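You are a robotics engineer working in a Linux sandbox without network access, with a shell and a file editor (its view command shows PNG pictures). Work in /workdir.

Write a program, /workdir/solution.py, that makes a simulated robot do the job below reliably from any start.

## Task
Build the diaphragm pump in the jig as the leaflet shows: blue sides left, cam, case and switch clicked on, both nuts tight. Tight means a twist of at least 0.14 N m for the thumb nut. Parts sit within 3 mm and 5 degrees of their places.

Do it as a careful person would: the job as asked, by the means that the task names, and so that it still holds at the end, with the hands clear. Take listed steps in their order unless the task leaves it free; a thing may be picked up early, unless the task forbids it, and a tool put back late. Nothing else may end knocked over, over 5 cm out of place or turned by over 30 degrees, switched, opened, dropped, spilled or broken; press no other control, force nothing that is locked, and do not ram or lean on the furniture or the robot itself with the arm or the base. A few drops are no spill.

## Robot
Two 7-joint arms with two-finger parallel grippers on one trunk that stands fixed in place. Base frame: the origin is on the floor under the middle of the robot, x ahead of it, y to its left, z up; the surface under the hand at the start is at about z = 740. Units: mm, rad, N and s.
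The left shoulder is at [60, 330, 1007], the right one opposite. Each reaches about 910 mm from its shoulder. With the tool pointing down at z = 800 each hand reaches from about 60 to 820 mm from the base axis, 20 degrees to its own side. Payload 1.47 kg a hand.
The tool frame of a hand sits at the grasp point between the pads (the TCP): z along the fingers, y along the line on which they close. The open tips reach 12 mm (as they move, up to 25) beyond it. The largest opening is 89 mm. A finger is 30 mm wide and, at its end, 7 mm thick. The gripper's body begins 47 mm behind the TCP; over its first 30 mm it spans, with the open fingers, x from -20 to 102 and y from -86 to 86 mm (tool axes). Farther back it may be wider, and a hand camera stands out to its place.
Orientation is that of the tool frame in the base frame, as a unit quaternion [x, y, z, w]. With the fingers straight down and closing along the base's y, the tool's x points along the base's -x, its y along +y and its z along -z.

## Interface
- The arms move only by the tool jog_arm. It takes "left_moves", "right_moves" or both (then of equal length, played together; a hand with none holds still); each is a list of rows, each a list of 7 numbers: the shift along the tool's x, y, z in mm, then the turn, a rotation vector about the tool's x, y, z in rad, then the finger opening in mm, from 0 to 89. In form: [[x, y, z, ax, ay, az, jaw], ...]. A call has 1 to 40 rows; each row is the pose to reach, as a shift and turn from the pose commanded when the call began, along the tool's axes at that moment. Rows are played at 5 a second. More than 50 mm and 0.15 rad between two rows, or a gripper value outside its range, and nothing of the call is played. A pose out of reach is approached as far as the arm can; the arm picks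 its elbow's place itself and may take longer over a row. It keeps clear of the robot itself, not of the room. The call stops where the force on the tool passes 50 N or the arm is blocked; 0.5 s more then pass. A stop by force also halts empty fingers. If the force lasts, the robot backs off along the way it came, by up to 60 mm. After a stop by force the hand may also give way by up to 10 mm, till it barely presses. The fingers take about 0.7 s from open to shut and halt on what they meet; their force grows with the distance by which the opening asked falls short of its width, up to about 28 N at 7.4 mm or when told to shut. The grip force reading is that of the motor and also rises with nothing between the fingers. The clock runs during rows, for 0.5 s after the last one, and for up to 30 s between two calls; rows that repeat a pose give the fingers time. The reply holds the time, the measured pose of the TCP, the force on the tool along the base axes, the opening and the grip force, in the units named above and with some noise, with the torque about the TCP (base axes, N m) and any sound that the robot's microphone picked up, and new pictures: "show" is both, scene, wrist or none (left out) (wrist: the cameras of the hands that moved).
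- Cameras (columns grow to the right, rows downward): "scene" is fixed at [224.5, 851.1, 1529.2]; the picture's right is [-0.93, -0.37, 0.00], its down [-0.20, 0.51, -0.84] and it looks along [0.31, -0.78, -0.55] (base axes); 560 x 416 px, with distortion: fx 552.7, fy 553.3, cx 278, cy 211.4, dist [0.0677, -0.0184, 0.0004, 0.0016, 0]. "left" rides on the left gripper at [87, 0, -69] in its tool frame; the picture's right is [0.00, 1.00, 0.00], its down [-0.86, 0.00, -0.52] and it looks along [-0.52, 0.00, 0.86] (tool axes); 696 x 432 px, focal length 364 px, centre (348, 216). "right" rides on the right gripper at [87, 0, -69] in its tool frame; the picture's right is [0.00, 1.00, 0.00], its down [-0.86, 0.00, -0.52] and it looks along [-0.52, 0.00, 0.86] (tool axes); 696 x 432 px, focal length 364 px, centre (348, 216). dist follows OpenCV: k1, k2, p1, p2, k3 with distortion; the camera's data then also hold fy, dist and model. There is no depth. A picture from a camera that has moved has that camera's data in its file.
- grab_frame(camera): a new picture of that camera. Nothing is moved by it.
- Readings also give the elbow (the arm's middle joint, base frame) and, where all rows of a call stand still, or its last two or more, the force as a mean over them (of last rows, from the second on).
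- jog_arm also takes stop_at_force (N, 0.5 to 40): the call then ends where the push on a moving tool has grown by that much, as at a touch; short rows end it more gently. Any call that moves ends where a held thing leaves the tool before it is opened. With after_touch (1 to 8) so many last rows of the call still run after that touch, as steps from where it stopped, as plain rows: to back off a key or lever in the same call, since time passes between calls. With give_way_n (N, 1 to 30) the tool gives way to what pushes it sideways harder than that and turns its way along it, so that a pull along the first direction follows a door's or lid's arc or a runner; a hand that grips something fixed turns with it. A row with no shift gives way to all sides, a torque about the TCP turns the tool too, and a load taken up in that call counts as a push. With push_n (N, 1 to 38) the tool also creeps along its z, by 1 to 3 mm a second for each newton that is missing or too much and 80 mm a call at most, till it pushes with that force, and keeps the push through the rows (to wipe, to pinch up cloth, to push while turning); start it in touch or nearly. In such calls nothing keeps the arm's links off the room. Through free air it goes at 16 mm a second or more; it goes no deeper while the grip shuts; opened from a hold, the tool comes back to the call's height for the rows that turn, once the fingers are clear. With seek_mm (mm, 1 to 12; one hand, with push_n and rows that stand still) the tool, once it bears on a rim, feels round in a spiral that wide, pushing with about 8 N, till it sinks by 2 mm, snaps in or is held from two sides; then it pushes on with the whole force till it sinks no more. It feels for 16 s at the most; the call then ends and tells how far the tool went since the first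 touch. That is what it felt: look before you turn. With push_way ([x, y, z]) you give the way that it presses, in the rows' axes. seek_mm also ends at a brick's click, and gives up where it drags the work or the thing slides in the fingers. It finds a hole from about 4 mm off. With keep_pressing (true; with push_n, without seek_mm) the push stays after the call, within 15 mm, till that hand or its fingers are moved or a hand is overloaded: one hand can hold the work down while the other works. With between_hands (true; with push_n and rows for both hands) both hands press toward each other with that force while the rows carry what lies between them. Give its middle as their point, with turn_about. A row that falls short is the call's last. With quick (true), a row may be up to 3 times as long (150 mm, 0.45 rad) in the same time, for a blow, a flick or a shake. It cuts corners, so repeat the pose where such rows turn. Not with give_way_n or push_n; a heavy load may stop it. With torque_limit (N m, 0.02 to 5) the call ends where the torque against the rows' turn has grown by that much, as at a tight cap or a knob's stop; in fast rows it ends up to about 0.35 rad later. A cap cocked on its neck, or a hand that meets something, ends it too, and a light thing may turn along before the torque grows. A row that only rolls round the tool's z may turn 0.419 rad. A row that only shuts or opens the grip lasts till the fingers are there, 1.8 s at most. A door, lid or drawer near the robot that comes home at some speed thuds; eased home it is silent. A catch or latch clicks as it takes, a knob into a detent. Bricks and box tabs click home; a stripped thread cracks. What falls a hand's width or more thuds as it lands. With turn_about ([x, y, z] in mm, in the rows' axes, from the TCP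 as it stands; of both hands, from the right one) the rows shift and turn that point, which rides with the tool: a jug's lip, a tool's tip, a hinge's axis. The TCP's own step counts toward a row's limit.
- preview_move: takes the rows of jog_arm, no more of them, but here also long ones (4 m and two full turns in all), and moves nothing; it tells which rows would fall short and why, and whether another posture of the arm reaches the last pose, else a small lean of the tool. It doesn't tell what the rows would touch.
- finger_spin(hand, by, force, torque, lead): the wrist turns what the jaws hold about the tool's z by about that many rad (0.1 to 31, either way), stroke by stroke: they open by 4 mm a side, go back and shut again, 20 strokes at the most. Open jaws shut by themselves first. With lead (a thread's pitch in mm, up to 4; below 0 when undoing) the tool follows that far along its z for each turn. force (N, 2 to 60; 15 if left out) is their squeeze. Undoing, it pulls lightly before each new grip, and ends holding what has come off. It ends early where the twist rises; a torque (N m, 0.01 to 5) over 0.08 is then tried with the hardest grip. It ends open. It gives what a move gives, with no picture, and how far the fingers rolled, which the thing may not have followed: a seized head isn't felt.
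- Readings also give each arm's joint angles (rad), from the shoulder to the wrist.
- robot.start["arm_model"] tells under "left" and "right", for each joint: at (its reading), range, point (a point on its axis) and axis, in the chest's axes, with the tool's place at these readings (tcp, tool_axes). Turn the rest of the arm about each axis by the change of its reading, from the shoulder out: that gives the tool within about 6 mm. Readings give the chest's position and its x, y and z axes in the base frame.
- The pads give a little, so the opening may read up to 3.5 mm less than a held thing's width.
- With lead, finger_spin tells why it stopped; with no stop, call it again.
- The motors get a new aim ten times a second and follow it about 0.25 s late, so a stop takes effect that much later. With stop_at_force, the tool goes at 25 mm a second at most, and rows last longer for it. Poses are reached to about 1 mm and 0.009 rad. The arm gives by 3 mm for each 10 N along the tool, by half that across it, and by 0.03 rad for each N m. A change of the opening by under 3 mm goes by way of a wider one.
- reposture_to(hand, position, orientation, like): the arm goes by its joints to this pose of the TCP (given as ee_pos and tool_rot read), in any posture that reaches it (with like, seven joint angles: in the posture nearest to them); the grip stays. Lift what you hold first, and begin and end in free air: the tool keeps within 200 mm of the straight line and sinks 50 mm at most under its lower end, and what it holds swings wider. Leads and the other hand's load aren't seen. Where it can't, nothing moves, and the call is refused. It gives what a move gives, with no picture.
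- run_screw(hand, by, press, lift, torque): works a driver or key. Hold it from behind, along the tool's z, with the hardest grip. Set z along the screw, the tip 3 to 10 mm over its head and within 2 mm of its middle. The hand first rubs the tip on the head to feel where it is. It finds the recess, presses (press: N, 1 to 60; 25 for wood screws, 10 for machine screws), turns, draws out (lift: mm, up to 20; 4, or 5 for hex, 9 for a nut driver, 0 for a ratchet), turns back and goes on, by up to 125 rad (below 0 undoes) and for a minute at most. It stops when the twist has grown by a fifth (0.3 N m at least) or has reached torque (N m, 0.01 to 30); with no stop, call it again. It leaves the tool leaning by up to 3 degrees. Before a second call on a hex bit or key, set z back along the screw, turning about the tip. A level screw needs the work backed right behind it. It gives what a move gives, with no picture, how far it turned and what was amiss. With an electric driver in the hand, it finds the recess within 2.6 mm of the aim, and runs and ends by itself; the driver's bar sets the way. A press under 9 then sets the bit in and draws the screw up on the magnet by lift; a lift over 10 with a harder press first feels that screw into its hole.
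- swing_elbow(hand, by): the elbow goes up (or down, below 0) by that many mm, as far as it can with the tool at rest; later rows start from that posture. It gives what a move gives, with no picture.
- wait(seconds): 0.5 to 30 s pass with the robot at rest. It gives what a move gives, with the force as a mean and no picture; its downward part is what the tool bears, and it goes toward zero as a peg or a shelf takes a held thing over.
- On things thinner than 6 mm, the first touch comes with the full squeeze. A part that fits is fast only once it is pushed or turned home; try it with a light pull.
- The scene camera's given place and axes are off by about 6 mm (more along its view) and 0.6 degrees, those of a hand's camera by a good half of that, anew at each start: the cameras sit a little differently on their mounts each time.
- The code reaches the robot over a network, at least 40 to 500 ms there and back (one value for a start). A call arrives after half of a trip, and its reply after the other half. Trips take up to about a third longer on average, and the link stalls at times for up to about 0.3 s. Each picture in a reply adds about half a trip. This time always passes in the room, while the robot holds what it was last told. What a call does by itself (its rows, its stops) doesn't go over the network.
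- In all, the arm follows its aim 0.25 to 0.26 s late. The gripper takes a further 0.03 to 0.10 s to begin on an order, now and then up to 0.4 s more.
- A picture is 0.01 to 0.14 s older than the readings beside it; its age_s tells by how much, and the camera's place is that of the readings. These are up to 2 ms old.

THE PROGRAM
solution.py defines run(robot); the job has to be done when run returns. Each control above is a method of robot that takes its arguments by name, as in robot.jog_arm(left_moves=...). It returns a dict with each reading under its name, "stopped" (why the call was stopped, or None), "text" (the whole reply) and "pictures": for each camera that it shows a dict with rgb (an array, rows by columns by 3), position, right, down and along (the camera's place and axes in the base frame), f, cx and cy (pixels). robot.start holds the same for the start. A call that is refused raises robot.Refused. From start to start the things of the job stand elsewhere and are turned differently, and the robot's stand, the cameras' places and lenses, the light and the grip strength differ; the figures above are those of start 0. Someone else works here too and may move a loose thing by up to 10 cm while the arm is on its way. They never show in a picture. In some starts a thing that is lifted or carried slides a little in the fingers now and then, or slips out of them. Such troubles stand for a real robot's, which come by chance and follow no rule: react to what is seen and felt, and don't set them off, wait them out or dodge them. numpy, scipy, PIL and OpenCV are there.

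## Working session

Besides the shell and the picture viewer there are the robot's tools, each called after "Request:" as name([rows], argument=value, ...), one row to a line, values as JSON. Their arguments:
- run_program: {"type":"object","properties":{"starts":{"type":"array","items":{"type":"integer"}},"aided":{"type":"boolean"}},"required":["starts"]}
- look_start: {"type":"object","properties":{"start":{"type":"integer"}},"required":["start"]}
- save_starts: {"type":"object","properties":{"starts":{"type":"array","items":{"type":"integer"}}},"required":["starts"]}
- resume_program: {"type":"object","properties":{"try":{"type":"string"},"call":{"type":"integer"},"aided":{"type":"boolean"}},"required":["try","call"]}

Start 0 reads:
time_s: 0.0
left_ee_pos: [431.2, 168.1, 1017.8]
left_tool_rot: [0.0, 1.0, 0.0, 0.0]
left_force: [0.3, 0.6, 0.4]
left_wrist_torque: [-0.04, -0.02, 0.02]
left_width: 88.9
left_grasp_force: 0.1
left_joint angles: [0.686, -0.251, -0.246, 2.149, -0.065, 1.237, -2.674]
left_elbow: [50.9, 355.5, 1304.0]
right_ee_pos: [528.1, -271.8, 1008.7]
right_tool_rot: [0.0, 1.0, 0.0, 0.001]
right_force: [-0.5, 0.6, 1.0]
right_wrist_torque: [-0.03, 0.02, 0.01]
right_width: 88.7
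right_grasp_force: 0.0
right_joint angles: [-1.368, 0.454, 1.712, 1.918, -0.464, 1.318, -2.658]
right_elbow: [136.9, -439.2, 1272.7]
chest position: [-0.0, -0.0, 1007.0]
chest axes: [[1.0, 0.0004, 0.0], [-0.0004, 1.0, 0.0], [0.0, 0.0, 1.0]]
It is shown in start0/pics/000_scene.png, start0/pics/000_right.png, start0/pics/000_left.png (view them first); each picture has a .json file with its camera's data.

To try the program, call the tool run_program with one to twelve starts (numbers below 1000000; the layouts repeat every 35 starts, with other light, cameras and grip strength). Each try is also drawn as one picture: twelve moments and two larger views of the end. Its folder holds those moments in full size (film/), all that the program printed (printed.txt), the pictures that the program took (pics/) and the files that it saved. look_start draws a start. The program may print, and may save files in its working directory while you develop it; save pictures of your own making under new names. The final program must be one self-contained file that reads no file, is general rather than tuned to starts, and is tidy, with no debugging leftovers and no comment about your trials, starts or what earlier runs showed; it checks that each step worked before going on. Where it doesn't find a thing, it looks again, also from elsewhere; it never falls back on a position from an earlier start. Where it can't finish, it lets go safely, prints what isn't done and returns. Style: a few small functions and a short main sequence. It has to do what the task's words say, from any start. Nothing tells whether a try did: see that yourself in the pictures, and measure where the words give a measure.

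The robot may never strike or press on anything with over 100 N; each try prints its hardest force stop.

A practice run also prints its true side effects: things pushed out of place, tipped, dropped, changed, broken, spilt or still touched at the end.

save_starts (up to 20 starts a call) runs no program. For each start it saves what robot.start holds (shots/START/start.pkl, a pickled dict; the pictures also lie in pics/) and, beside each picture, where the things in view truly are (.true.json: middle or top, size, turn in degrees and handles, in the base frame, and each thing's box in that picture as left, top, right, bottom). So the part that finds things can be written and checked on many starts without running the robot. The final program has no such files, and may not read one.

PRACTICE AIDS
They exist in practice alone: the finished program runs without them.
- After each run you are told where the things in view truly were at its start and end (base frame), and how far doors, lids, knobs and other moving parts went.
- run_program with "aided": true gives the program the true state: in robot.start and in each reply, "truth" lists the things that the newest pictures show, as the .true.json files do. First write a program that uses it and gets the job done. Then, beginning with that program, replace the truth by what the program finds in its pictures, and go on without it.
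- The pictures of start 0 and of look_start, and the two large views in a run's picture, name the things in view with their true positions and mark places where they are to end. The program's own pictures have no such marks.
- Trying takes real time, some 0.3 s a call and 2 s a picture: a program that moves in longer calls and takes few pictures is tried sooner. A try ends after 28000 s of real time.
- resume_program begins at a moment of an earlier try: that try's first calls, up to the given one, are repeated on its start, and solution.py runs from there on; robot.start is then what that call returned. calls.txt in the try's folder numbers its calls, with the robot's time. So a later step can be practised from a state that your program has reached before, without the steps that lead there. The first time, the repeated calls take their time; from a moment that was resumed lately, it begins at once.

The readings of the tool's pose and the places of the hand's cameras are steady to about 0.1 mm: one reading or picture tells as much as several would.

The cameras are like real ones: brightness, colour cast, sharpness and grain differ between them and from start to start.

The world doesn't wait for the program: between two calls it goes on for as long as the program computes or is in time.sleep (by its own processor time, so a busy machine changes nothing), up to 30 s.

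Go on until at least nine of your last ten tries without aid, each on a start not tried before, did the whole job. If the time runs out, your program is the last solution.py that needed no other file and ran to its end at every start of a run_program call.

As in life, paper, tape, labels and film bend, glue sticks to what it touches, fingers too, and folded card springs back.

```bash
cd /workdir; ls -laR . | head -50; cat start0/pics/*.json; nproc; free -g; python3 -V
```

```text
.:
total 16
drwxr-xr-x  4 agent agent 4096 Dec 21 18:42 .
drwxr-xr-x 22 root  root  4096 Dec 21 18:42 ..
drwxr-xr-x  2 agent agent 4096 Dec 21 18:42 pics
drwxr-xr-x  3 agent agent 4096 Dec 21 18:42 start0

./pics:
total 8
drwxr-xr-x 2 agent agent 4096 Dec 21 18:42 .
drwxr-xr-x 4 agent agent 4096 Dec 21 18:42 ..

./start0:
total 12
drwxr-xr-x 3 agent agent 4096 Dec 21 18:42 .
drwxr-xr-x 4 agent agent 4096 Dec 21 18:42 ..
drwxr-xr-x 2 agent agent 4096 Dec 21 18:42 pics

./start0/pics:
total 1036
drwxr-xr-x 2 agent agent   4096 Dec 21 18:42 .
drwxr-xr-x 3 agent agent   4096 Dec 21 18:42 ..
-rw-r--r-- 1 agent agent    195 Jan  1  1970 000_left.json
-rw-r--r-- 1 agent agent 363228 Jan  1  1970 000_left.png
-rw-r--r-- 1 agent agent    196 Jan  1  1970 000_right.json
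-rw-r--r-- 1 agent agent 355995 Jan  1  1970 000_right.png
-rw-r--r-- 1 agent agent    273 Jan  1  1970 000_scene.json
-rw-r--r-- 1 agent agent 318388 Jan  1  1970 000_scene.png
{"position": [344.6, 167.6, 1087.1], "right": [0.0009, 1.0, -0.0011], "down": [0.8563, -0.0002, 0.5165], "along": [0.5165, -0.0014, -0.8563], "f": 363.6, "cx": 348.0, "cy": 216.0, "age_s": 0.036}{"position": [442.5, -271.8, 1077.2], "right": [0.0017, 1.0, -0.0007], "down": [0.8557, -0.0011, 0.5174], "along": [0.5174, -0.0015, -0.8557], "f": 363.6, "cx": 348.0, "cy": 216.0, "age_s": 0.032}{"position": [224.5, 851.1, 1529.2], "right": [-0.9299, -0.3678, 0.0], "down": [-0.2023, 0.5115, -0.8352], "along": [0.3072, -0.7766, -0.55], "f": 552.7, "cx": 278.0, "cy": 211.4, "fy": 553.3, "dist": [0.0677, -0.0184, 0.0004, 0.0016, 0], "model": "radial", "age_s": 0.022}2
               total        used        free      shared  buff/cache   available
Mem:               3           0           3           0           0           3
Swap:              0           0           0
Python 3.13.15
```

View /workdir/start0/pics/000_scene.png

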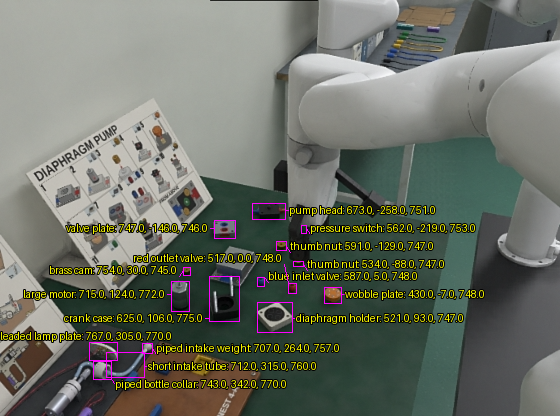

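View /workdir/start0/pics/000_right.png

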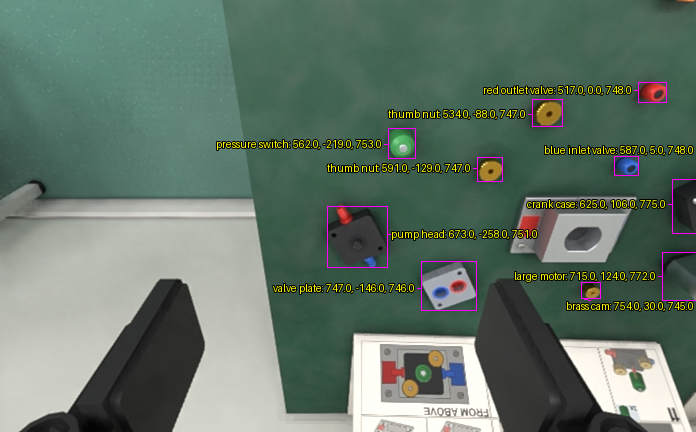

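View /workdir/start0/pics/000_left.png

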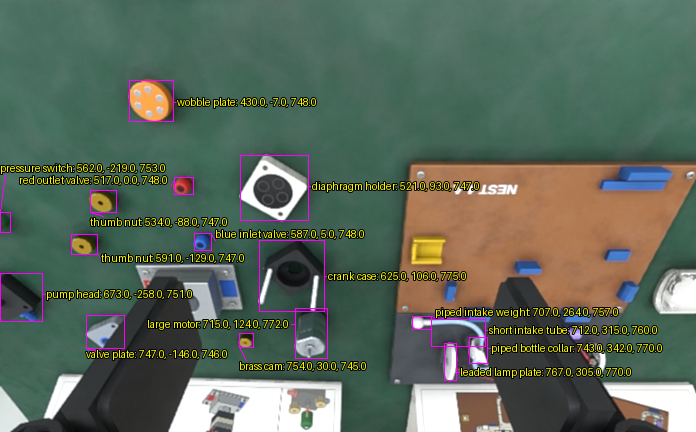

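Request:
save_starts(starts=[0,1,2,3,4,5,6,7,8,9,10,11,12,13,14,15,16,17,18,19])

```text
shots/0: start.pkl, pics/000_scene.true.json, pics/000_right.true.json, pics/000_left.true.json
shots/1: start.pkl, pics/000_scene.true.json, pics/000_right.true.json, pics/000_left.true.json
shots/2: start.pkl, pics/000_scene.true.json, pics/000_right.true.json, pics/000_left.true.json
shots/3: start.pkl, pics/000_scene.true.json, pics/000_right.true.json, pics/000_left.true.json
shots/4: start.pkl, pics/000_scene.true.json, pics/000_right.true.json, pics/000_left.true.json
shots/5: start.pkl, pics/000_scene.true.json, pics/000_right.true.json, pics/000_left.true.json
shots/6: start.pkl, pics/000_scene.true.json, pics/000_right.true.json, pics/000_left.true.json
shots/7: start.pkl, pics/000_scene.true.json, pics/000_right.true.json, pics/000_left.true.json
shots/8: start.pkl, pics/000_scene.true.json, pics/000_right.true.json, pics/000_left.true.json
shots/9: start.pkl, pics/000_scene.true.json, pics/000_right.true.json, pics/000_left.true.json
shots/10: start.pkl, pics/000_scene.true.json, pics/000_right.true.json, pics/000_left.true.json
shots/11: start.pkl, pics/000_scene.true.json, pics/000_right.true.json, pics/000_left.true.json
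shots/12: start.pkl, pics/000_scene.true.json, pics/000_right.true.json, pics/000_left.true.json
shots/13: start.pkl, pics/000_scene.true.json, pics/000_right.true.json, pics/000_left.true.json
shots/14: start.pkl, pics/000_scene.true.json, pics/000_right.true.json, pics/000_left.true.json
shots/15: start.pkl, pics/000_scene.true.json, pics/000_right.true.json, pics/000_left.true.json
shots/16: start.pkl, pics/000_scene.true.json, pics/000_right.true.json, pics/000_left.true.json
shots/17: start.pkl, pics/000_scene.true.json, pics/000_right.true.json, pics/000_left.true.json
shots/18: start.pkl, pics/000_scene.true.json, pics/000_right.true.json, pics/000_left.true.json
shots/19: start.pkl, pics/000_scene.true.json, pics/000_right.true.json, pics/000_left.true.json
```

Request:
save_starts(starts=[20,21,22,23,24,25,26,27,28,29,30,31,32,33,34])

```text
shots/20: start.pkl, pics/000_scene.true.json, pics/000_right.true.json, pics/000_left.true.json
shots/21: start.pkl, pics/000_scene.true.json, pics/000_right.true.json, pics/000_left.true.json
shots/22: start.pkl, pics/000_scene.true.json, pics/000_right.true.json, pics/000_left.true.json
shots/23: start.pkl, pics/000_scene.true.json, pics/000_right.true.json, pics/000_left.true.json
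shots/24: start.pkl, pics/000_scene.true.json, pics/000_right.true.json, pics/000_left.true.json
shots/25: start.pkl, pics/000_scene.true.json, pics/000_right.true.json, pics/000_left.true.json
shots/26: start.pkl, pics/000_scene.true.json, pics/000_right.true.json, pics/000_left.true.json
shots/27: start.pkl, pics/000_scene.true.json, pics/000_right.true.json, pics/000_left.true.json
shots/28: start.pkl, pics/000_scene.true.json, pics/000_right.true.json, pics/000_left.true.json
shots/29: start.pkl, pics/000_scene.true.json, pics/000_right.true.json, pics/000_left.true.json
shots/30: start.pkl, pics/000_scene.true.json, pics/000_right.true.json, pics/000_left.true.json
shots/31: start.pkl, pics/000_scene.true.json, pics/000_right.true.json, pics/000_left.true.json
shots/32: start.pkl, pics/000_scene.true.json, pics/000_right.true.json, pics/000_left.true.json
shots/33: start.pkl, pics/000_scene.true.json, pics/000_right.true.json, pics/000_left.true.json
shots/34: start.pkl, pics/000_scene.true.json, pics/000_right.true.json, pics/000_left.true.json
```

```bash
cd /workdir; ls -R shots/0; cat shots/0/pics/000_right.true.json; echo; cat shots/0/pics/000_scene.true.json; echo; python3 -c "
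import pickle
d=pickle.load(open('shots/0/start.pkl','rb'))
for k,v in d.items():
    if k=='pictures':
        for c,p in v.items(): print(c,{a:(b if a!='rgb' else b.shape) for a,b in p.items()})
    else: print(k,v)
"; pip list 2>/dev/null
```

```text
shots/0:
pics
start.pkl

shots/0/pics:
000_left.json
000_left.png
000_left.true.json
000_right.json
000_right.png
000_right.true.json
000_scene.json
000_scene.png
000_scene.true.json
{"time_s": 0.0, "things": [{"name": "large motor", "centre": [715.0, 124.0, 772.0], "size": [35.0, 30.0, 64.0], "yaw": 113.0, "tilt": 0, "foot_top_z": [740.0, 804.0], "box": [662, 252, 696, 300]}, {"name": "wobble plate", "centre": [430.0, -7.0, 748.0], "size": [34.0, 34.0, 17.0], "yaw": 107.0, "tilt": 0, "foot_top_z": [740.0, 757.0]}, {"name": "diaphragm holder", "centre": [521.0, 93.0, 747.0], "size": [52.0, 52.0, 14.0], "yaw": 146.0, "tilt": 0, "foot_top_z": [740.0, 754.0]}, {"name": "valve plate", "centre": [747.0, -146.0, 746.0], "size": [52.0, 52.0, 12.0], "yaw": 117.0, "tilt": 0, "foot_top_z": [740.0, 752.0], "box": [421, 261, 476, 310]}, {"name": "blue inlet valve", "centre": [587.0, 5.0, 748.0], "size": [14.0, 14.0, 16.0], "yaw": 171.0, "tilt": 0, "foot_top_z": [740.0, 756.0], "box": [614, 156, 638, 175]}, {"name": "red outlet valve", "centre": [517.0, 0.0, 748.0], "size": [14.0, 14.0, 16.0], "yaw": -25.0, "tilt": 0, "foot_top_z": [740.0, 756.0], "box": [638, 82, 666, 102]}, {"name": "pump head", "centre": [673.0, -258.0, 751.0], "size": [86.0, 52.0, 23.0], "yaw": -154.0, "tilt": 0, "foot_top_z": [740.0, 763.0], "box": [327, 206, 387, 267]}, {"name": "brass cam", "centre": [754.0, 30.0, 745.0], "size": [16.0, 16.0, 11.0], "yaw": 76.0, "tilt": 0, "foot_top_z": [740.0, 751.0], "box": [581, 282, 600, 298]}, {"name": "crank case", "centre":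 [625.0, 106.0, 775.0], "size": [52.0, 52.0, 71.0], "yaw": 34.0, "tilt": 0, "foot_top_z": [740.0, 811.0], "box": [672, 179, 696, 233]}, {"name": "thumb nut", "centre": [534.0, -88.0, 747.0], "size": [22.0, 22.0, 14.0], "yaw": -44.0, "tilt": 0, "foot_top_z": [740.0, 754.0], "box": [532, 99, 562, 126]}, {"name": "thumb nut", "centre": [591.0, -129.0, 747.0], "size": [22.0, 22.0, 14.0], "yaw": 128.0, "tilt": 0, "foot_top_z": [740.0, 754.0], "box": [477, 157, 502, 181]}, {"name": "pressure switch", "centre": [562.0, -219.0, 753.0], "size": [22.0, 22.0, 26.0], "yaw": -111.0, "tilt": 0, "foot_top_z": [740.0, 766.0], "box": [388, 128, 415, 158]}, {"name": "piped intake weight", "centre": [707.0, 264.0, 757.0], "size": [21.0, 14.0, 14.0], "yaw": 90.0, "tilt": 0, "foot_top_z": [750.0, 764.0]}, {"name": "short intake tube", "centre": [712.0, 315.0, 760.0], "corners": [[707.0, 275.0, 757.0], [707.0, 275.0, 757.0], [733.0, 342.0, 770.0], [718.0, 339.0, 767.0]], "top_z": 770.0}, {"name": "piped bottle collar", "centre": [743.0, 342.0, 770.0], "size": [27.0, 17.0, 27.0], "yaw": -90.0, "tilt": 0, "foot_top_z": [756.0, 783.0]}, {"name": "leaded lamp plate", "centre": [767.0, 305.0, 770.0], "size": [5.0, 56.0, 34.0], "yaw": -90.0, "tilt": 0, "foot_top_z": [752.0, 787.0]}]}
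{"time_s": 0.0, "things": [{"name": "large motor", "centre": [715.0, 124.0, 772.0], "size": [35.0, 30.0, 64.0], "yaw": 113.0, "tilt": 0, "foot_top_z": [740.0, 804.0], "box": [171, 281, 189, 311]}, {"name": "wobble plate", "centre": [430.0, -7.0, 748.0], "size": [34.0, 34.0, 17.0], "yaw": 107.0, "tilt": 0, "foot_top_z": [740.0, 757.0], "box": [324, 287, 341, 303]}, {"name": "diaphragm holder", "centre": [521.0, 93.0, 747.0], "size": [52.0, 52.0, 14.0], "yaw": 146.0, "tilt": 0, "foot_top_z": [740.0, 754.0], "box": [257, 302, 292, 332]}, {"name": "valve plate", "centre": [747.0, -146.0, 746.0], "size": [52.0, 52.0, 12.0], "yaw": 117.0, "tilt": 0, "foot_top_z": [740.0, 752.0], "box": [214, 220, 235, 238]}, {"name": "blue inlet valve", "centre": [587.0, 5.0, 748.0], "size": [14.0, 14.0, 16.0], "yaw": 171.0, "tilt": 0, "foot_top_z": [740.0, 756.0], "box": [257, 277, 264, 286]}, {"name": "red outlet valve", "centre": [517.0, 0.0, 748.0], "size": [14.0, 14.0, 16.0], "yaw": -25.0, "tilt": 0, "foot_top_z": [740.0, 756.0], "box": [288, 283, 296, 293]}, {"name": "pump head", "centre": [673.0, -258.0, 751.0], "size": [86.0, 52.0, 23.0], "yaw": -154.0, "tilt": 0, "foot_top_z": [740.0, 763.0], "box": [252, 203, 285, 219]}, {"name": "brass cam", "centre": [754.0, 30.0, 745.0], "size": [16.0, 16.0, 11.0], "yaw": 76.0, "tilt": 0, "foot_top_z": [740.0, 751.0], "box": [183, 267, 190, 275]}, {"name": "crank case", "centre": [625.0, 106.0, 775.0], "size": [52.0, 52.0, 71.0], "yaw": 34.0, "tilt": 0, "foot_top_z": [740.0, 811.0], "box": [209, 276, 239, 321]}, {"name": "thumb nut", "centre": [534.0, -88.0, 747.0], "size": [22.0, 22.0, 14.0], "yaw": -44.0, "tilt": 0, "foot_top_z": [740.0, 754.0], "box": [293, 261, 303, 266]}, {"name": "thumb nut", "centre": [591.0, -129.0, 747.0], "size": [22.0,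 22.0, 14.0], "yaw": 128.0, "tilt": 0, "foot_top_z": [740.0, 754.0], "box": [276, 241, 286, 250]}, {"name": "pressure switch", "centre": [562.0, -219.0, 753.0], "size": [22.0, 22.0, 26.0], "yaw": -111.0, "tilt": 0, "foot_top_z": [740.0, 766.0], "box": [301, 225, 306, 233]}, {"name": "piped intake weight", "centre": [707.0, 264.0, 757.0], "size": [21.0, 14.0, 14.0], "yaw": 90.0, "tilt": 0, "foot_top_z": [750.0, 764.0], "box": [142, 343, 152, 353]}, {"name": "short intake tube", "centre": [712.0, 315.0, 760.0], "corners": [[707.0, 275.0, 757.0], [707.0, 275.0, 757.0], [733.0, 342.0, 770.0], [718.0, 339.0, 767.0]], "top_z": 770.0, "box": [106, 352, 144, 377]}, {"name": "piped bottle collar", "centre": [743.0, 342.0, 770.0], "size": [27.0, 17.0, 27.0], "yaw": -90.0, "tilt": 0, "foot_top_z": [756.0, 783.0], "box": [93, 361, 111, 379]}, {"name": "leaded lamp plate", "centre": [767.0, 305.0, 770.0], "size": [5.0, 56.0, 34.0], "yaw": -90.0, "tilt": 0, "foot_top_z": [752.0, 787.0], "box": [89, 342, 117, 360]}]}
stopped None
text time_s: 0.0
left_ee_pos: [431.2, 168.1, 1017.8]
left_tool_rot: [0.0, 1.0, 0.0, 0.0]
left_force: [0.3, 0.6, 0.4]
left_wrist_torque: [-0.04, -0.02, 0.02]
left_width: 88.9
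left_grasp_force: 0.1
left_joint angles: [0.686, -0.251, -0.246, 2.149, -0.065, 1.237, -2.674]
left_elbow: [50.9, 355.5, 1304.0]
right_ee_pos: [528.1, -271.8, 1008.7]
right_tool_rot: [0.0, 1.0, 0.0, 0.001]
right_force: [-0.5, 0.6, 1.0]
right_wrist_torque: [-0.03, 0.02, 0.01]
right_width: 88.7
right_grasp_force: 0.0
right_joint angles: [-1.368, 0.454, 1.712, 1.918, -0.464, 1.318, -2.658]
right_elbow: [136.9, -439.2, 1272.7]
chest position: [-0.0, -0.0, 1007.0]
chest axes: [[1.0, 0.0004, 0.0], [-0.0004, 1.0, 0.0], [0.0, 0.0, 1.0]]
time_s 0.0
left_ee_pos [431.2, 168.1, 1017.8]
left_tool_rot [0.0, 1.0, 0.0, 0.0]
left_force [0.3, 0.6, 0.4]
left_wrist_torque [-0.04, -0.02, 0.02]
left_width 88.9
left_grasp_force 0.1
left_joint angles [0.686, -0.251, -0.246, 2.149, -0.065, 1.237, -2.674]
left_elbow [50.9, 355.5, 1304.0]
right_ee_pos [528.1, -271.8, 1008.7]
right_tool_rot [0.0, 1.0, 0.0, 0.001]
right_force [-0.5, 0.6, 1.0]
right_wrist_torque [-0.03, 0.02, 0.01]
right_width 88.7
right_grasp_force 0.0
right_joint angles [-1.368, 0.454, 1.712, 1.918, -0.464, 1.318, -2.658]
right_elbow [136.9, -439.2, 1272.7]
chest position [-0.0, -0.0, 1007.0]
chest axes [[1.0, 0.0004, 0.0], [-0.0004, 1.0, 0.0], [0.0, 0.0, 1.0]]
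scene {'position': array([ 224.5,  851.1, 1529.2]), 'right': array([-0.9299, -0.3678,  0.    ]), 'down': array([-0.2023,  0.5115, -0.8352]), 'along': array([ 0.3072, -0.7766, -0.55  ]), 'f': 552.7, 'cx': 278.0, 'cy': 211.4, 'fy': 553.3, 'dist': array([ 0.0677, -0.0184,  0.0004,  0.0016,  0.    ]), 'model': 'radial', 'age_s': 0.022, 'rgb': (416, 560, 3)}
right {'position': array([ 442.5, -271.8, 1077.2]), 'right': array([ 1.7e-03,  1.0e+00, -7.0e-04]), 'down': array([ 0.8557, -0.0011,  0.5174]), 'along': array([ 0.5174, -0.0015, -0.8557]), 'f': 363.6, 'cx': 348.0, 'cy': 216.0, 'age_s': 0.032, 'rgb': (432, 696, 3)}
left {'position': array([ 344.6,  167.6, 1087.1]), 'right': array([ 9.0e-04,  1.0e+00, -1.1e-03]), 'down': array([ 8.563e-01, -2.000e-04,  5.165e-01]), 'along': array([ 0.5165, -0.0014, -0.8563]), 'f': 363.6, 'cx': 348.0, 'cy': 216.0, 'age_s': 0.036, 'rgb': (432, 696, 3)}
arm_model {'left': {'at': [0.68626, -0.25203, -0.24696, 2.14885, -0.06458, 1.23796, -2.67332], 'range': [[-3.05433, 3.05433], [-2.02458, 2.05949], [-3.05433, 3.05433], [-0.05236, 3.15905], [-3.05433, 3.05433], [-1.65806, 3.10669], [-3.05433, 3.05433]], 'point': [[60.0, 330.0, 0.0], [60.0, 330.0, 0.0], [3.5, 376.3, 283.7], [49.8, 355.0, 296.4], [363.5, 202.1, 257.6], [363.5, 202.1, 257.6], [431.3, 167.8, 160.6]], 'axis': [[0.0, 0.0, -1.0], [0.6336, 0.7737, 0.0], [0.1929, -0.158, -0.9684], [0.4312, 0.9002, -0.0609], [-0.8436, 0.4262, 0.3267], [0.451, 0.8925, 0.0], [0.0, -0.0001, 1.0]], 'slides': [False, False, False, False, False, False, False], 'tcp': [431.3, 167.8, 10.8], 'tool_axes': [[-1.0, -0.0003, 0.0], [-0.0003, 1.0, 0.0001], [0.0, 0.0001, -1.0]]}, 'right': {'at': [-1.36851, 0.45291, 1.71182, 1.91881, -0.46426, 1.31825, -2.65814], 'range': [[-3.05433, 3.05433], [-2.02458, 2.05949], [-3.05433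, 3.05433], [-0.05236, 3.15905], [-3.05433, 3.05433], [-1.65806, 3.10669], [-3.05433, 3.05433]], 'point': [[60.0, -330.0, 0.0], [60.0, -330.0, 0.0], [85.8, -455.6, 263.5], [135.4, -438.6, 266.7], [460.5, -307.3, 248.6], [460.5, -307.3, 248.6], [528.0, -272.0, 151.7]], 'axis': [[0.0, 0.0, 1.0], [0.9796, 0.201, 0.0], [0.0879, -0.4287, 0.8992], [-0.3167, 0.8438, 0.4332], [0.8578, 0.4497, -0.2488], [-0.4644, 0.8856, -0.0005], [0.0012, 0.0, -1.0]], 'slides': [False, False, False, False, False, False, False], 'tcp': [528.1, -272.0, 1.9], 'tool_axes': [[-1.0, 0.0006, -0.0012], [0.0006, 1.0, 0.0], [0.0012, 0.0, -1.0]]}}
```

```bash
cd /workdir; mkdir -p dev view; cat > dev/mont.py <<'E'
import sys,cv2,numpy as np
def mont(files,out,cols=3,scale=1.0):
    ims=[cv2.imread(f) if isinstance(f,str) else f for f in files]
    ims=[cv2.resize(i,None,fx=scale,fy=scale,interpolation=cv2.INTER_AREA if scale<1 else cv2.INTER_CUBIC) for i in ims]
    h=max(i.shape[0] for i in ims);w=max(i.shape[1] for i in ims)
    rows=(len(ims)+cols-1)//cols
    M=np.zeros((rows*h,cols*w,3),np.uint8)
    for k,i in enumerate(ims):
        M[k//cols*h:k//cols*h+i.shape[0],k%cols*w:k%cols*w+i.shape[1]]=i
    cv2.imwrite(out,M)
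if __name__=='__main__':
    mont(sys.argv[4:],sys.argv[1],int(sys.argv[2]),float(sys.argv[3]))
E
python3 dev/mont.py view/a.png 3 1 shots/{0,1,2,3,4,5,6,7,8}/pics/000_scene.png
python3 -c "
import json
for s in range(35):
    t=json.load(open(f'shots/{s}/pics/000_scene.true.json'))['things']
    import pickle
    d=pickle.load(open(f'shots/{s}/start.pkl','rb'))
    print(s,d['left_ee_pos'],d['right_ee_pos'],d['chest position'],len(t))
    print('   ',' '.join(f\"{x['name'][:9]}:{int(x['centre'][0])},{int(x['centre'][1])}\" for x in t[:12]), t[0]['foot_top_z'])
"; which gcc g++ cc; python3 -c "import scipy,cv2,numpy;print(scipy.__version__,cv2.__version__,numpy.__version__)"; python3 -c "import torch"; python3 -c "import matplotlib"
```

```text
0 [431.2, 168.1, 1017.8] [528.1, -271.8, 1008.7] [-0.0, -0.0, 1007.0] 16
    large mot:715,124 wobble pl:430,-7 diaphragm:521,93 valve pla:747,-146 blue inle:587,5 red outle:517,0 pump head:673,-258 brass cam:754,30 crank cas:625,106 thumb nut:534,-88 thumb nut:591,-129 pressure :562,-219 [740.0, 804.0]
1 [438.8, 294.3, 1020.7] [455.0, -84.5, 1052.0] [0.1, 0.0, 1007.2] 16
    large mot:547,223 wobble pl:558,125 diaphragm:442,244 valve pla:675,-51 blue inle:534,-4 red outle:573,178 pump head:790,179 brass cam:695,250 crank cas:626,309 thumb nut:468,55 thumb nut:413,66 pressure :592,-173 [740.0, 804.0]
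2 [354.3, 166.6, 1094.9] [425.5, -182.2, 1064.5] [0.1, -0.0, 1007.0] 12
    large mot:531,51 wobble pl:734,-161 diaphragm:522,-77 valve pla:776,75 blue inle:578,224 red outle:704,117 pump head:734,-240 brass cam:754,-28 crank cas:682,188 thumb nut:496,-10 thumb nut:628,-81 pressure :584,-191 [740.0, 804.0]
3 [439.3, 145.4, 1006.2] [393.1, -244.3, 1088.8] [-0.1, 0.1, 1006.9] 16
    large mot:708,53 wobble pl:729,230 diaphragm:418,141 valve pla:416,-69 blue inle:500,-262 red outle:726,-49 pump head:797,-247 brass cam:747,145 crank cas:577,163 thumb nut:536,-75 thumb nut:677,-53 pressure :543,-227 [740.0, 804.0]
4 [438.4, 149.1, 992.5] [452.7, -212.4, 997.8] [0.2, 0.0, 1007.1] 16
    large mot:452,37 wobble pl:670,119 diaphragm:353,150 valve pla:670,-87 blue inle:461,-76 red outle:722,-211 pump head:368,-151 brass cam:709,13 crank cas:545,139 thumb nut:529,10 thumb nut:530,-93 pressure :635,-179 [740.0, 804.0]
5 [402.7, 228.2, 1045.5] [434.5, -159.3, 1039.6] [-0.0, -0.1, 1007.0] 13
    large mot:461,162 wobble pl:561,79 diaphragm:368,265 valve pla:633,-46 blue inle:685,151 red outle:467,68 pump head:607,-151 brass cam:636,225 crank cas:610,292 thumb nut:402,179 thumb nut:442,13 pressure :553,-73 [740.0, 804.0]
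6 [413.0, 208.7, 1089.9] [483.4, -226.8, 1006.0] [-0.3, 0.2, 1006.9] 15
    large mot:663,64 wobble pl:649,-164 diaphragm:551,155 valve pla:489,-8 blue inle:698,191 red outle:723,-198 pump head:725,-68 brass cam:706,125 crank cas:635,185 thumb nut:387,-35 thumb nut:517,-228 pressure :608,-244 [740.0, 804.0]
7 [476.1, 242.2, 989.5] [441.9, -137.6, 1010.7] [0.0, 0.1, 1007.0] 16
    large mot:806,84 wobble pl:686,317 diaphragm:512,248 valve pla:699,-58 blue inle:668,258 red outle:631,-130 pump head:552,-82 brass cam:720,237 crank cas:779,220 thumb nut:509,115 thumb nut:452,94 pressure :537,6 [740.0, 804.0]
8 [477.0, 240.6, 985.3] [371.8, -123.2, 1076.6] [-0.1, 0.0, 1007.0] 16
    large mot:762,81 wobble pl:663,241 diaphragm:536,129 valve pla:708,-28 blue inle:492,-62 red outle:767,1 pump head:696,-121 brass cam:747,160 crank cas:539,302 thumb nut:618,-18 thumb nut:486,30 pressure :545,-133 [740.0, 804.0]
9 [411.3, 211.9, 1053.4] [446.4, -121.6, 1043.5] [0.2, 0.1, 1007.1] 14
    large mot:613,177 wobble pl:678,-15 diaphragm:477,199 valve pla:430,103 blue inle:735,72 red outle:535,116 pump head:705,-168 brass cam:717,122 crank cas:642,249 thumb nut:554,-41 thumb nut:452,-66 pressure :567,-131 [740.0, 804.0]
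10 [435.3, 395.5, 1022.9] [453.0, -94.2, 986.4] [0.1, 0.1, 1007.0] 16
    large mot:510,326 wobble pl:455,166 diaphragm:378,263 valve pla:741,285 blue inle:687,30 red outle:562,-109 pump head:570,12 brass cam:719,126 crank cas:655,239 thumb nut:411,33 thumb nut:464,-26 pressure :702,-120 [740.0, 804.0]
11 [453.4, 91.7, 992.3] [408.7, -217.0, 1090.4] [-0.0, 0.1, 1007.1] 16
    large mot:714,89 wobble pl:770,-105 diaphragm:500,83 valve pla:561,-228 blue inle:597,83 red outle:794,29 pump head:685,-207 brass cam:746,22 crank cas:614,150 thumb nut:544,7 thumb nut:666,-117 pressure :558,-60 [740.0, 804.0]
12 [460.7, 270.6, 992.3] [372.1, -122.5, 1080.9] [0.1, 0.1, 1007.0] 16
    large mot:665,175 wobble pl:542,-14 diaphragm:468,-21 valve pla:682,89 blue inle:534,179 red outle:687,-301 pump head:524,80 brass cam:712,-6 crank cas:600,144 thumb nut:695,-112 thumb nut:482,-180 pressure :672,-180 [740.0, 804.0]
13 [441.0, 140.4, 1016.3] [378.6, -265.6, 1069.2] [-0.1, 0.0, 1007.0] 14
    large mot:507,125 wobble pl:614,122 diaphragm:478,-132 valve pla:718,-204 blue inle:545,-49 red outle:528,-197 pump head:813,-261 brass cam:791,24 crank cas:610,205 thumb nut:582,-118 thumb nut:652,-100 pressure :515,-264 [740.0, 804.0]
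14 [446.1, 123.2, 1041.3] [404.3, -225.3, 1064.2] [-0.1, 0.1, 1006.9] 13
    large mot:590,61 wobble pl:444,222 diaphragm:490,94 valve pla:475,-63 blue inle:793,160 red outle:751,-156 pump head:476,-204 brass cam:779,30 crank cas:649,187 thumb nut:505,29 thumb nut:612,-86 pressure :645,-166 [740.0, 804.0]
15 [455.5, 195.4, 1001.5] [429.7, -171.4, 1075.6] [-0.0, -0.1, 1007.1] 16
    large mot:679,241 wobble pl:522,96 diaphragm:481,183 valve pla:757,-176 blue inle:614,-257 red outle:590,112 pump head:725,54 brass cam:746,154 crank cas:593,175 thumb nut:533,32 thumb nut:440,3 pressure :614,-135 [740.0, 804.0]
16 [484.0, 122.1, 994.3] [389.0, -251.2, 1095.3] [-0.0, -0.2, 1007.0] 16
    large mot:765,-73 wobble pl:716,-154 diaphragm:522,159 valve pla:420,-131 blue inle:530,-152 red outle:604,-292 pump head:705,-241 brass cam:818,123 crank cas:680,135 thumb nut:473,16 thumb nut:531,-97 pressure :533,-35 [740.0, 804.0]
17 [449.3, 111.1, 987.8] [449.4, -325.0, 1033.5] [-0.1, -0.0, 1006.9] 16
    large mot:581,-147 wobble pl:671,69 diaphragm:473,26 valve pla:593,-245 blue inle:664,234 red outle:526,-102 pump head:700,-178 brass cam:533,98 crank cas:634,159 thumb nut:563,-87 thumb nut:617,-80 pressure :372,-151 [740.0, 804.0]
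18 [379.4, 96.8, 1087.8] [451.9, -248.9, 1005.4] [-0.1, -0.3, 1006.9] 13
    large mot:676,110 wobble pl:523,-163 diaphragm:385,11 valve pla:723,-63 blue inle:719,-264 red outle:572,-333 pump head:437,-227 brass cam:685,63 crank cas:600,91 thumb nut:517,-115 thumb nut:635,-196 pressure :557,-226 [740.0, 804.0]
19 [421.3, 191.6, 1075.1] [498.7, -205.2, 988.6] [-0.0, 0.0, 1007.0] 12
    large mot:732,115 wobble pl:494,227 diaphragm:728,318 valve pla:750,-152 blue inle:578,224 red outle:618,25 pump head:521,-9 brass cam:714,167 crank cas:646,270 thumb nut:454,127 thumb nut:403,52 pressure :545,-113 [740.0, 804.0]
20 [394.5, 241.7, 1073.0] [441.4, -139.0, 1042.2] [-0.2, 0.1, 1007.0] 12
    large mot:448,217 wobble pl:533,206 diaphragm:614,260 valve pla:766,-173 blue inle:611,-41 red outle:760,28 pump head:511,21 brass cam:778,160 crank cas:764,269 thumb nut:573,130 thumb nut:743,-54 pressure :522,-110 [740.0, 804.0]
21 [379.5, 97.1, 1091.1] [454.7, -236.4, 990.7] [-0.1, -0.1, 1007.0] 12
    large mot:760,-101 wobble pl:696,190 diaphragm:512,108 valve pla:411,-28 blue inle:623,82 red outle:678,64 pump head:646,-303 brass cam:677,108 crank cas:794,144 thumb nut:710,-114 thumb nut:576,-75 pressure :687,-174 [740.0, 804.0]
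22 [424.6, 183.6, 1021.5] [376.2, -108.7, 1067.1] [0.0, 0.0, 1006.9] 13
    large mot:695,202 wobble pl:447,253 diaphragm:397,182 valve pla:733,-23 blue inle:561,36 red outle:695,76 pump head:604,-140 brass cam:698,283 crank cas:548,255 thumb nut:390,38 thumb nut:439,102 pressure :504,-137 [740.0, 804.0]
23 [448.5, 115.0, 1005.3] [392.9, -244.8, 1095.3] [-0.1, -0.0, 1006.8] 14
    large mot:732,-91 wobble pl:667,229 diaphragm:456,105 valve pla:743,-245 blue inle:474,188 red outle:681,-84 pump head:647,-192 brass cam:736,204 crank cas:658,139 thumb nut:572,49 thumb nut:602,-88 pressure :576,-192 [740.0, 804.0]
24 [494.4, 203.2, 989.1] [445.0, -127.0, 1005.1] [0.1, -0.1, 1006.9] 16
    large mot:728,63 wobble pl:691,0 diaphragm:594,192 valve pla:428,43 blue inle:771,-65 red outle:512,120 pump head:686,-101 brass cam:714,187 crank cas:706,264 thumb nut:563,-11 thumb nut:613,-85 pressure :574,-181 [740.0, 804.0]
25 [437.3, 150.9, 1065.2] [411.4, -211.7, 1087.2] [-0.1, 0.2, 1007.0] 14
    large mot:722,179 wobble pl:723,48 diaphragm:452,159 valve pla:667,-83 blue inle:492,-25 red outle:484,19 pump head:731,-202 brass cam:722,122 crank cas:636,154 thumb nut:551,-178 thumb nut:363,-67 pressure :737,-131 [740.0, 804.0]
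26 [381.2, 262.5, 1059.2] [441.9, -137.2, 1030.3] [0.1, -0.0, 1006.9] 12
    large mot:823,340 wobble pl:541,152 diaphragm:464,142 valve pla:617,-51 blue inle:578,90 red outle:746,175 pump head:513,4 brass cam:728,237 crank cas:591,276 thumb nut:712,-20 thumb nut:744,72 pressure :631,-131 [740.0, 804.0]
27 [417.0, 200.6, 1013.5] [410.1, -214.3, 1059.0] [-0.1, 0.1, 1007.1] 16
    large mot:645,150 wobble pl:773,230 diaphragm:496,73 valve pla:646,-101 blue inle:464,153 red outle:537,-203 pump head:718,56 brass cam:732,178 crank cas:665,233 thumb nut:506,-82 thumb nut:550,-117 pressure :505,-126 [740.0, 804.0]
28 [414.4, 205.5, 1090.8] [424.7, -184.4, 1055.0] [0.0, 0.1, 1007.0] 13
    large mot:352,185 wobble pl:649,156 diaphragm:367,76 valve pla:712,-45 blue inle:426,26 red outle:512,-18 pump head:556,-116 brass cam:703,135 crank cas:612,261 thumb nut:475,19 thumb nut:451,-72 pressure :631,-139 [740.0, 804.0]
29 [439.5, 145.2, 1039.2] [410.8, -213.1, 1077.0] [0.1, -0.1, 1007.0] 14
    large mot:689,107 wobble pl:554,33 diaphragm:481,6 valve pla:767,42 blue inle:771,-21 red outle:751,-110 pump head:695,-241 brass cam:753,117 crank cas:578,134 thumb nut:637,-150 thumb nut:520,-134 pressure :591,-181 [740.0, 804.0]
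30 [374.5, 114.4, 1086.6] [430.1, -170.5, 1005.8] [0.1, -0.1, 1006.8] 12
    large mot:568,56 wobble pl:781,103 diaphragm:476,-40 valve pla:772,-53 blue inle:533,127 red outle:620,-213 pump head:722,-162 brass cam:718,181 crank cas:622,251 thumb nut:571,-52 thumb nut:653,-75 pressure :600,-162 [740.0, 804.0]
31 [416.6, 201.9, 1061.7] [438.3, -149.3, 1050.4] [0.0, -0.0, 1007.1] 13
    large mot:723,223 wobble pl:605,322 diaphragm:471,92 valve pla:732,57 blue inle:462,-127 red outle:537,-162 pump head:728,-78 brass cam:698,177 crank cas:540,283 thumb nut:555,-8 thumb nut:415,6 pressure :620,-43 [740.0, 804.0]
32 [435.3, 157.0, 1069.8] [442.9, -134.1, 1034.9] [-0.0, -0.1, 1007.1] 14
    large mot:503,126 wobble pl:533,13 diaphragm:408,-58 valve pla:740,64 blue inle:572,-66 red outle:537,-185 pump head:711,-172 brass cam:625,181 crank cas:485,207 thumb nut:494,72 thumb nut:625,-92 pressure :720,-87 [740.0, 804.0]
33 [448.3, 115.2, 1053.9] [485.5, -333.3, 1028.9] [0.1, 0.1, 1007.1] 16
    large mot:527,41 wobble pl:504,-54 diaphragm:723,112 valve pla:727,-154 blue inle:630,-299 red outle:419,-124 pump head:765,-357 brass cam:703,9 crank cas:637,93 thumb nut:644,-167 thumb nut:526,-189 pressure :487,-268 [740.0, 804.0]
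34 [425.3, 182.6, 1017.1] [544.2, -220.1, 990.0] [-0.0, -0.2, 1006.8] 13
    large mot:732,-69 wobble pl:526,244 diaphragm:756,160 valve pla:588,-10 blue inle:811,-93 red outle:633,-100 pump head:496,-96 brass cam:686,240 crank cas:782,321 thumb nut:578,67 thumb nut:477,57 pressure :655,-49 [740.0, 804.0]
1.16.1 4.12.0 2.3.5which: no gcc in (/usr/local/sbin:/usr/local/bin:/usr/sbin:/usr/bin:/sbin:/bin)
which: no g++ in (/usr/local/sbin:/usr/local/bin:/usr/sbin:/usr/bin:/sbin:/bin)
which: no cc in (/usr/local/sbin:/usr/local/bin:/usr/sbin:/usr/bin:/sbin:/bin)
Traceback (most recent call last):
  File "<string>", line 1, in <module>
    import torch
ModuleNotFoundError: No module named 'torch'
Traceback (most recent call last):
  File "<string>", line 1, in <module>
    import matplotlib
ModuleNotFoundError: No module named 'matplotlib'
```

View /workdir/view/a.png

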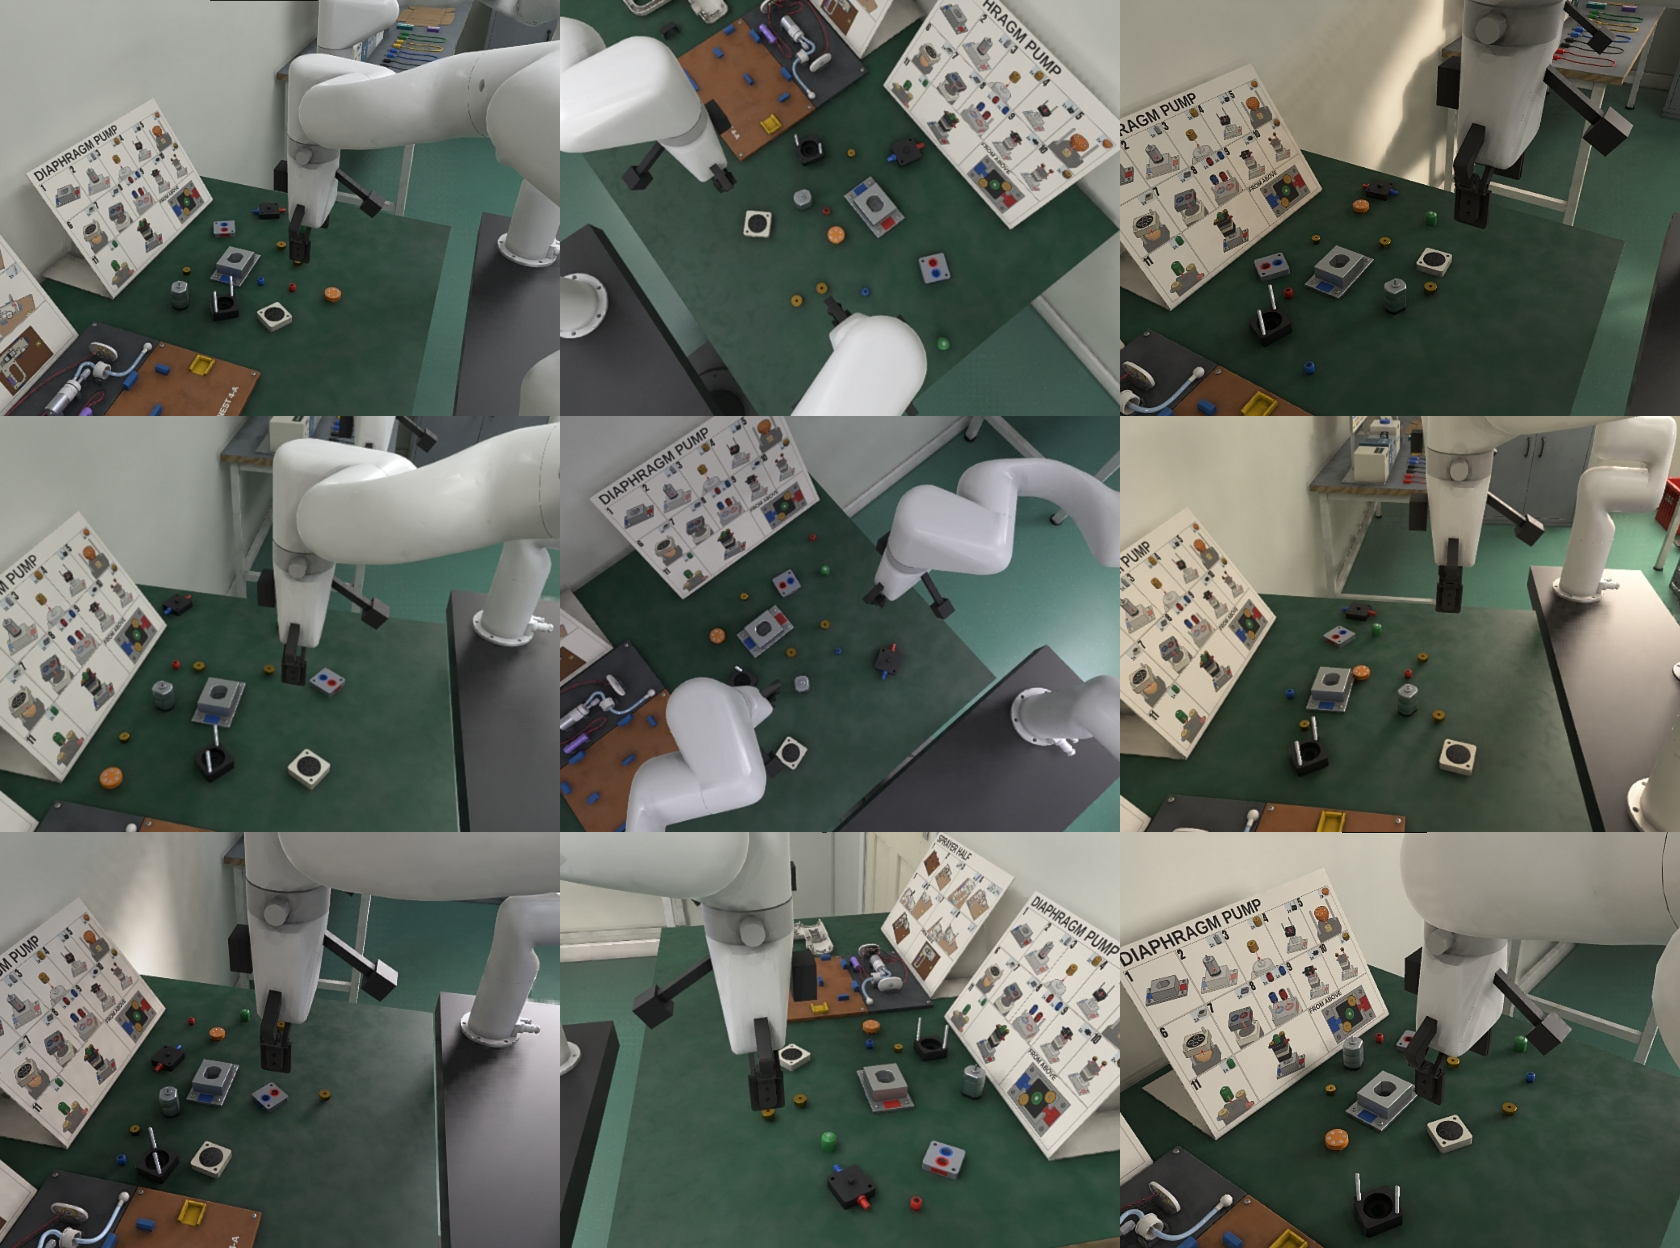

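```bash
cd /workdir; cat > dev/base.py <<'E'
import numpy as np, cv2, pickle, json
from scipy.spatial.transform import Rotation as Rot

def down(yaw):
    """tool z down; yaw 0 = closing along base y, camera toward the robot"""
    return Rot.from_euler('z',yaw).as_matrix()@np.diag([-1.,1,-1])

class Arm:
    def __init__(s,robot,side):
        s.r=robot;s.side=side
        s.p=np.array(robot.start[side+'_ee_pos'],float)
        s.R=Rot.from_quat(robot.start[side+'_tool_rot']).as_matrix()
        s.jaw=min(89,robot.start[side+'_width'])
        s.last=robot.start
    def sync(s,r):
        s.p=np.array(r[s.side+'_ee_pos'],float);s.R=Rot.from_quat(r[s.side+'_tool_rot']).as_matrix()
    def go(s,p=None,R=None,jaw=None,step=45,hold=0,**kw):
        p=s.p if p is None else np.array(p,float);R=s.R if R is None else R
        jaw=s.jaw if jaw is None else jaw
        d=s.R.T@(p-s.p);w=Rot.from_matrix(s.R.T@R).as_rotvec()
        n=int(max(1,np.ceil(np.linalg.norm(d)/step),np.ceil(np.linalg.norm(w)/.14)))
        rows=[[*(d*k/n),*(w*k/n),jaw] for k in range(1,n+1)]
        rows+=rows[-1:]*hold
        r=s.r.jog_arm(**{s.side+'_moves':[[float(x) for x in q] for q in rows]},**kw)
        s.jaw=jaw;s.last=r
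        e=np.array(r[s.side+'_ee_pos'])-p
        if r['stopped'] or np.linalg.norm(e)>4:
            print('STOP',r['stopped'],e.round(1)); s.sync(r)
        else: s.p=p;s.R=R
        return r
    def pic(s,name):
        r=s.r.grab_frame(camera=s.side)
        pickle.dump((r['pictures'][s.side],{k:v for k,v in s.last.items() if k!='pictures'}),open(name+'.pkl','wb'))
        return r['pictures'][s.side]
CAM=np.array([87.,0,-69]); ALONG=np.array([-.5165,0,.8563])
def cam_pose(target,dist,R):
    return np.array(target,float)-R@(ALONG*dist+CAM)
E
cat dev/base.py > solution.py; cat >> solution.py <<'E'
def run(robot):
    L=Arm(robot,'left');Rr=Arm(robot,'right')
    L.go([400,400,1020])
    R=Rot.from_euler('y',-0.45).as_matrix()@down(0)
    k=0
    r=Rr.go(cam_pose([920,-60,850],380,R),R,hold=2);print(r['text']);Rr.pic('leaf%d'%k);k+=1
    for z,x in ((900,960),(830,910)):
      for y in (-190,-60,70):
        r=Rr.go(cam_pose([x,y,z],210,R),R,hold=2,stop_at_force=5);Rr.pic('leaf%d'%k);k+=1
    print(r['text'])
E
```

```text
(no output)
```

Request:
run_program(starts=[0], aided=true)

```text
start 0: the program ran to its end; ended at 26 s after 15 calls; force stops 0; side effects: none; picture: runs/003_start0/film.png
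truly, at the start (base frame, mm): large motor middle [715.0, 124.0, 772.0], turned 113.0 degrees; wobble plate middle [430.0, -7.0, 748.0], turned 107.0 degrees; diaphragm holder middle [521.0, 93.0, 747.0], turned 146.0 degrees; valve plate middle [747.0, -146.0, 746.0], turned 117.0 degrees; blue inlet valve middle [587.0, 5.0, 748.0], turned 171.0 degrees; red outlet valve middle [517.0, 0.0, 748.0], turned -25.0 degrees; pump head middle [673.0, -258.0, 751.0], turned -154.0 degrees; brass cam middle [754.0, 30.0, 745.0], turned 76.0 degrees; crank case middle [625.0, 106.0, 775.0], turned 34.0 degrees; thumb nut middle [534.0, -88.0, 747.0], turned -44.0 degrees; thumb nut middle [591.0, -129.0, 747.0], turned 128.0 degrees; pressure switch middle [562.0, -219.0, 753.0], turned -111.0 degrees; piped intake weight middle [707.0, 264.0, 757.0], turned 90.0 degrees; short intake tube middle [712.0, 315.0, 760.0]; piped bottle collar middle [743.0, 342.0, 770.0], turned -90.0 degrees; leaded lamp plate middle [767.0, 305.0, 770.0], turned -90.0 degrees
truly, at the end (base frame, mm): large motor middle [715.0, 124.0, 772.0], turned 113.0 degrees; wobble plate middle [430.0, -7.0, 748.0], turned 107.0 degrees; diaphragm holder middle [521.0, 93.0, 747.0], turned 146.0 degrees; valve plate middle [747.0, -146.0, 746.0], turned 117.0 degrees; blue inlet valve middle [587.0, 5.0, 748.0], turned 171.0 degrees; red outlet valve middle [517.0, 0.0, 748.0], turned -25.0 degrees; pump head middle [673.0, -258.0, 751.0], turned -154.0 degrees; brass cam middle [754.0, 30.0, 745.0], turned 76.0 degrees; crank case middle [625.0, 106.0, 775.0], turned 34.0 degrees; thumb nut middle [534.0, -88.0, 747.0], turned -44.0 degrees; thumb nut middle [591.0, -129.0, 747.0], turned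 128.0 degrees; pressure switch middle [562.0, -219.0, 753.0], turned -111.0 degrees; pump leaflet middle [940.0, -54.0, 873.0], turned -93.0 degrees; leaded battery cell middle [717.0, 438.0, 765.0], turned -180.0 degrees; piped intake weight middle [707.0, 264.0, 757.0], turned 90.0 degrees; short intake tube middle [712.0, 315.0, 760.0]
time_s: 4.3
left_ee_pos: [399.5, 400.8, 1019.2]
left_tool_rot: [0.0, 1.0, 0.0, 0.0]
left_force: [0.0, 0.2, -0.2]
left_mean force: [0.39, -0.19, -0.05]
left_wrist_torque: [-0.01, 0.01, -0.01]
left_width: 88.9
left_grasp_force: 0.1
left_joint angles: [0.513, -0.552, -0.581, 2.309, -0.302, 1.319, -3.061]
left_elbow: [-26.5, 410.3, 1280.0]
right_ee_pos: [709.0, -60.0, 1033.4]
right_tool_rot: [0.0, 0.975, -0.001, 0.223]
right_force: [0.0, 0.0, -0.1]
right_mean force: [0.59, 0.26, 0.29]
right_wrist_torque: [0.05, 0.02, -0.01]
right_width: 88.7
right_grasp_force: 0.0
right_joint angles: [-0.192, 0.707, 1.005, 1.286, -0.922, 1.138, -2.285]
right_elbow: [274.5, -326.5, 1209.4]
right joints allow a turn about the tool's z of: [5.585, -0.873]
chest position: [-0.0, -0.0, 1007.0]
chest axes: [[1.0, 0.0001, 0.0], [-0.0001, 1.0, 0.0], [0.0, 0.0, 1.0]]
STOP None [-60.1  42.6  13.1]
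STOP None [-60.2 -87.3  13.2]
STOP None [ -60.6 -216.5   13.1]
STOP None [ -3.3 -43.4  -0.1]
STOP None [  -4.4 -164.1    0.5]
time_s: 25.3
left_ee_pos: [399.6, 401.0, 1019.0]
left_tool_rot: [0.0, 1.0, 0.0, 0.0]
left_force: [-0.7, 0.5, 0.0]
left_wrist_torque: [0.02, -0.02, -0.02]
left_width: 88.9
left_grasp_force: 0.1
left_joint angles: [0.513, -0.552, -0.581, 2.309, -0.302, 1.319, -3.061]
left_elbow: [-26.5, 410.3, 1280.0]
right_ee_pos: [838.1, -94.1, 921.0]
right_tool_rot: [0.001, 0.974, 0.003, 0.227]
right_force: [-0.2, -0.5, 0.1]
right_wrist_torque: [-0.01, -0.01, 0.0]
right_width: 88.7
right_grasp_force: 0.0
right_joint angles: [0.213, 1.274, 0.66, 0.382, -0.831, 1.147, -2.649]
right_elbow: [338.6, -240.1, 1052.1]
right hand out of reach, approached as far as the arm can: row 1 (row 1: the arm is stretched; short by 34.0 mm and 0.0 rad)
right joints allow a turn about the tool's z of: [5.934, -0.349]
chest position: [-0.0, -0.0, 1007.0]
chest axes: [[1.0, 0.0, 0.0], [0.0, 1.0, 0.0], [0.0, 0.0, 1.0]]
```

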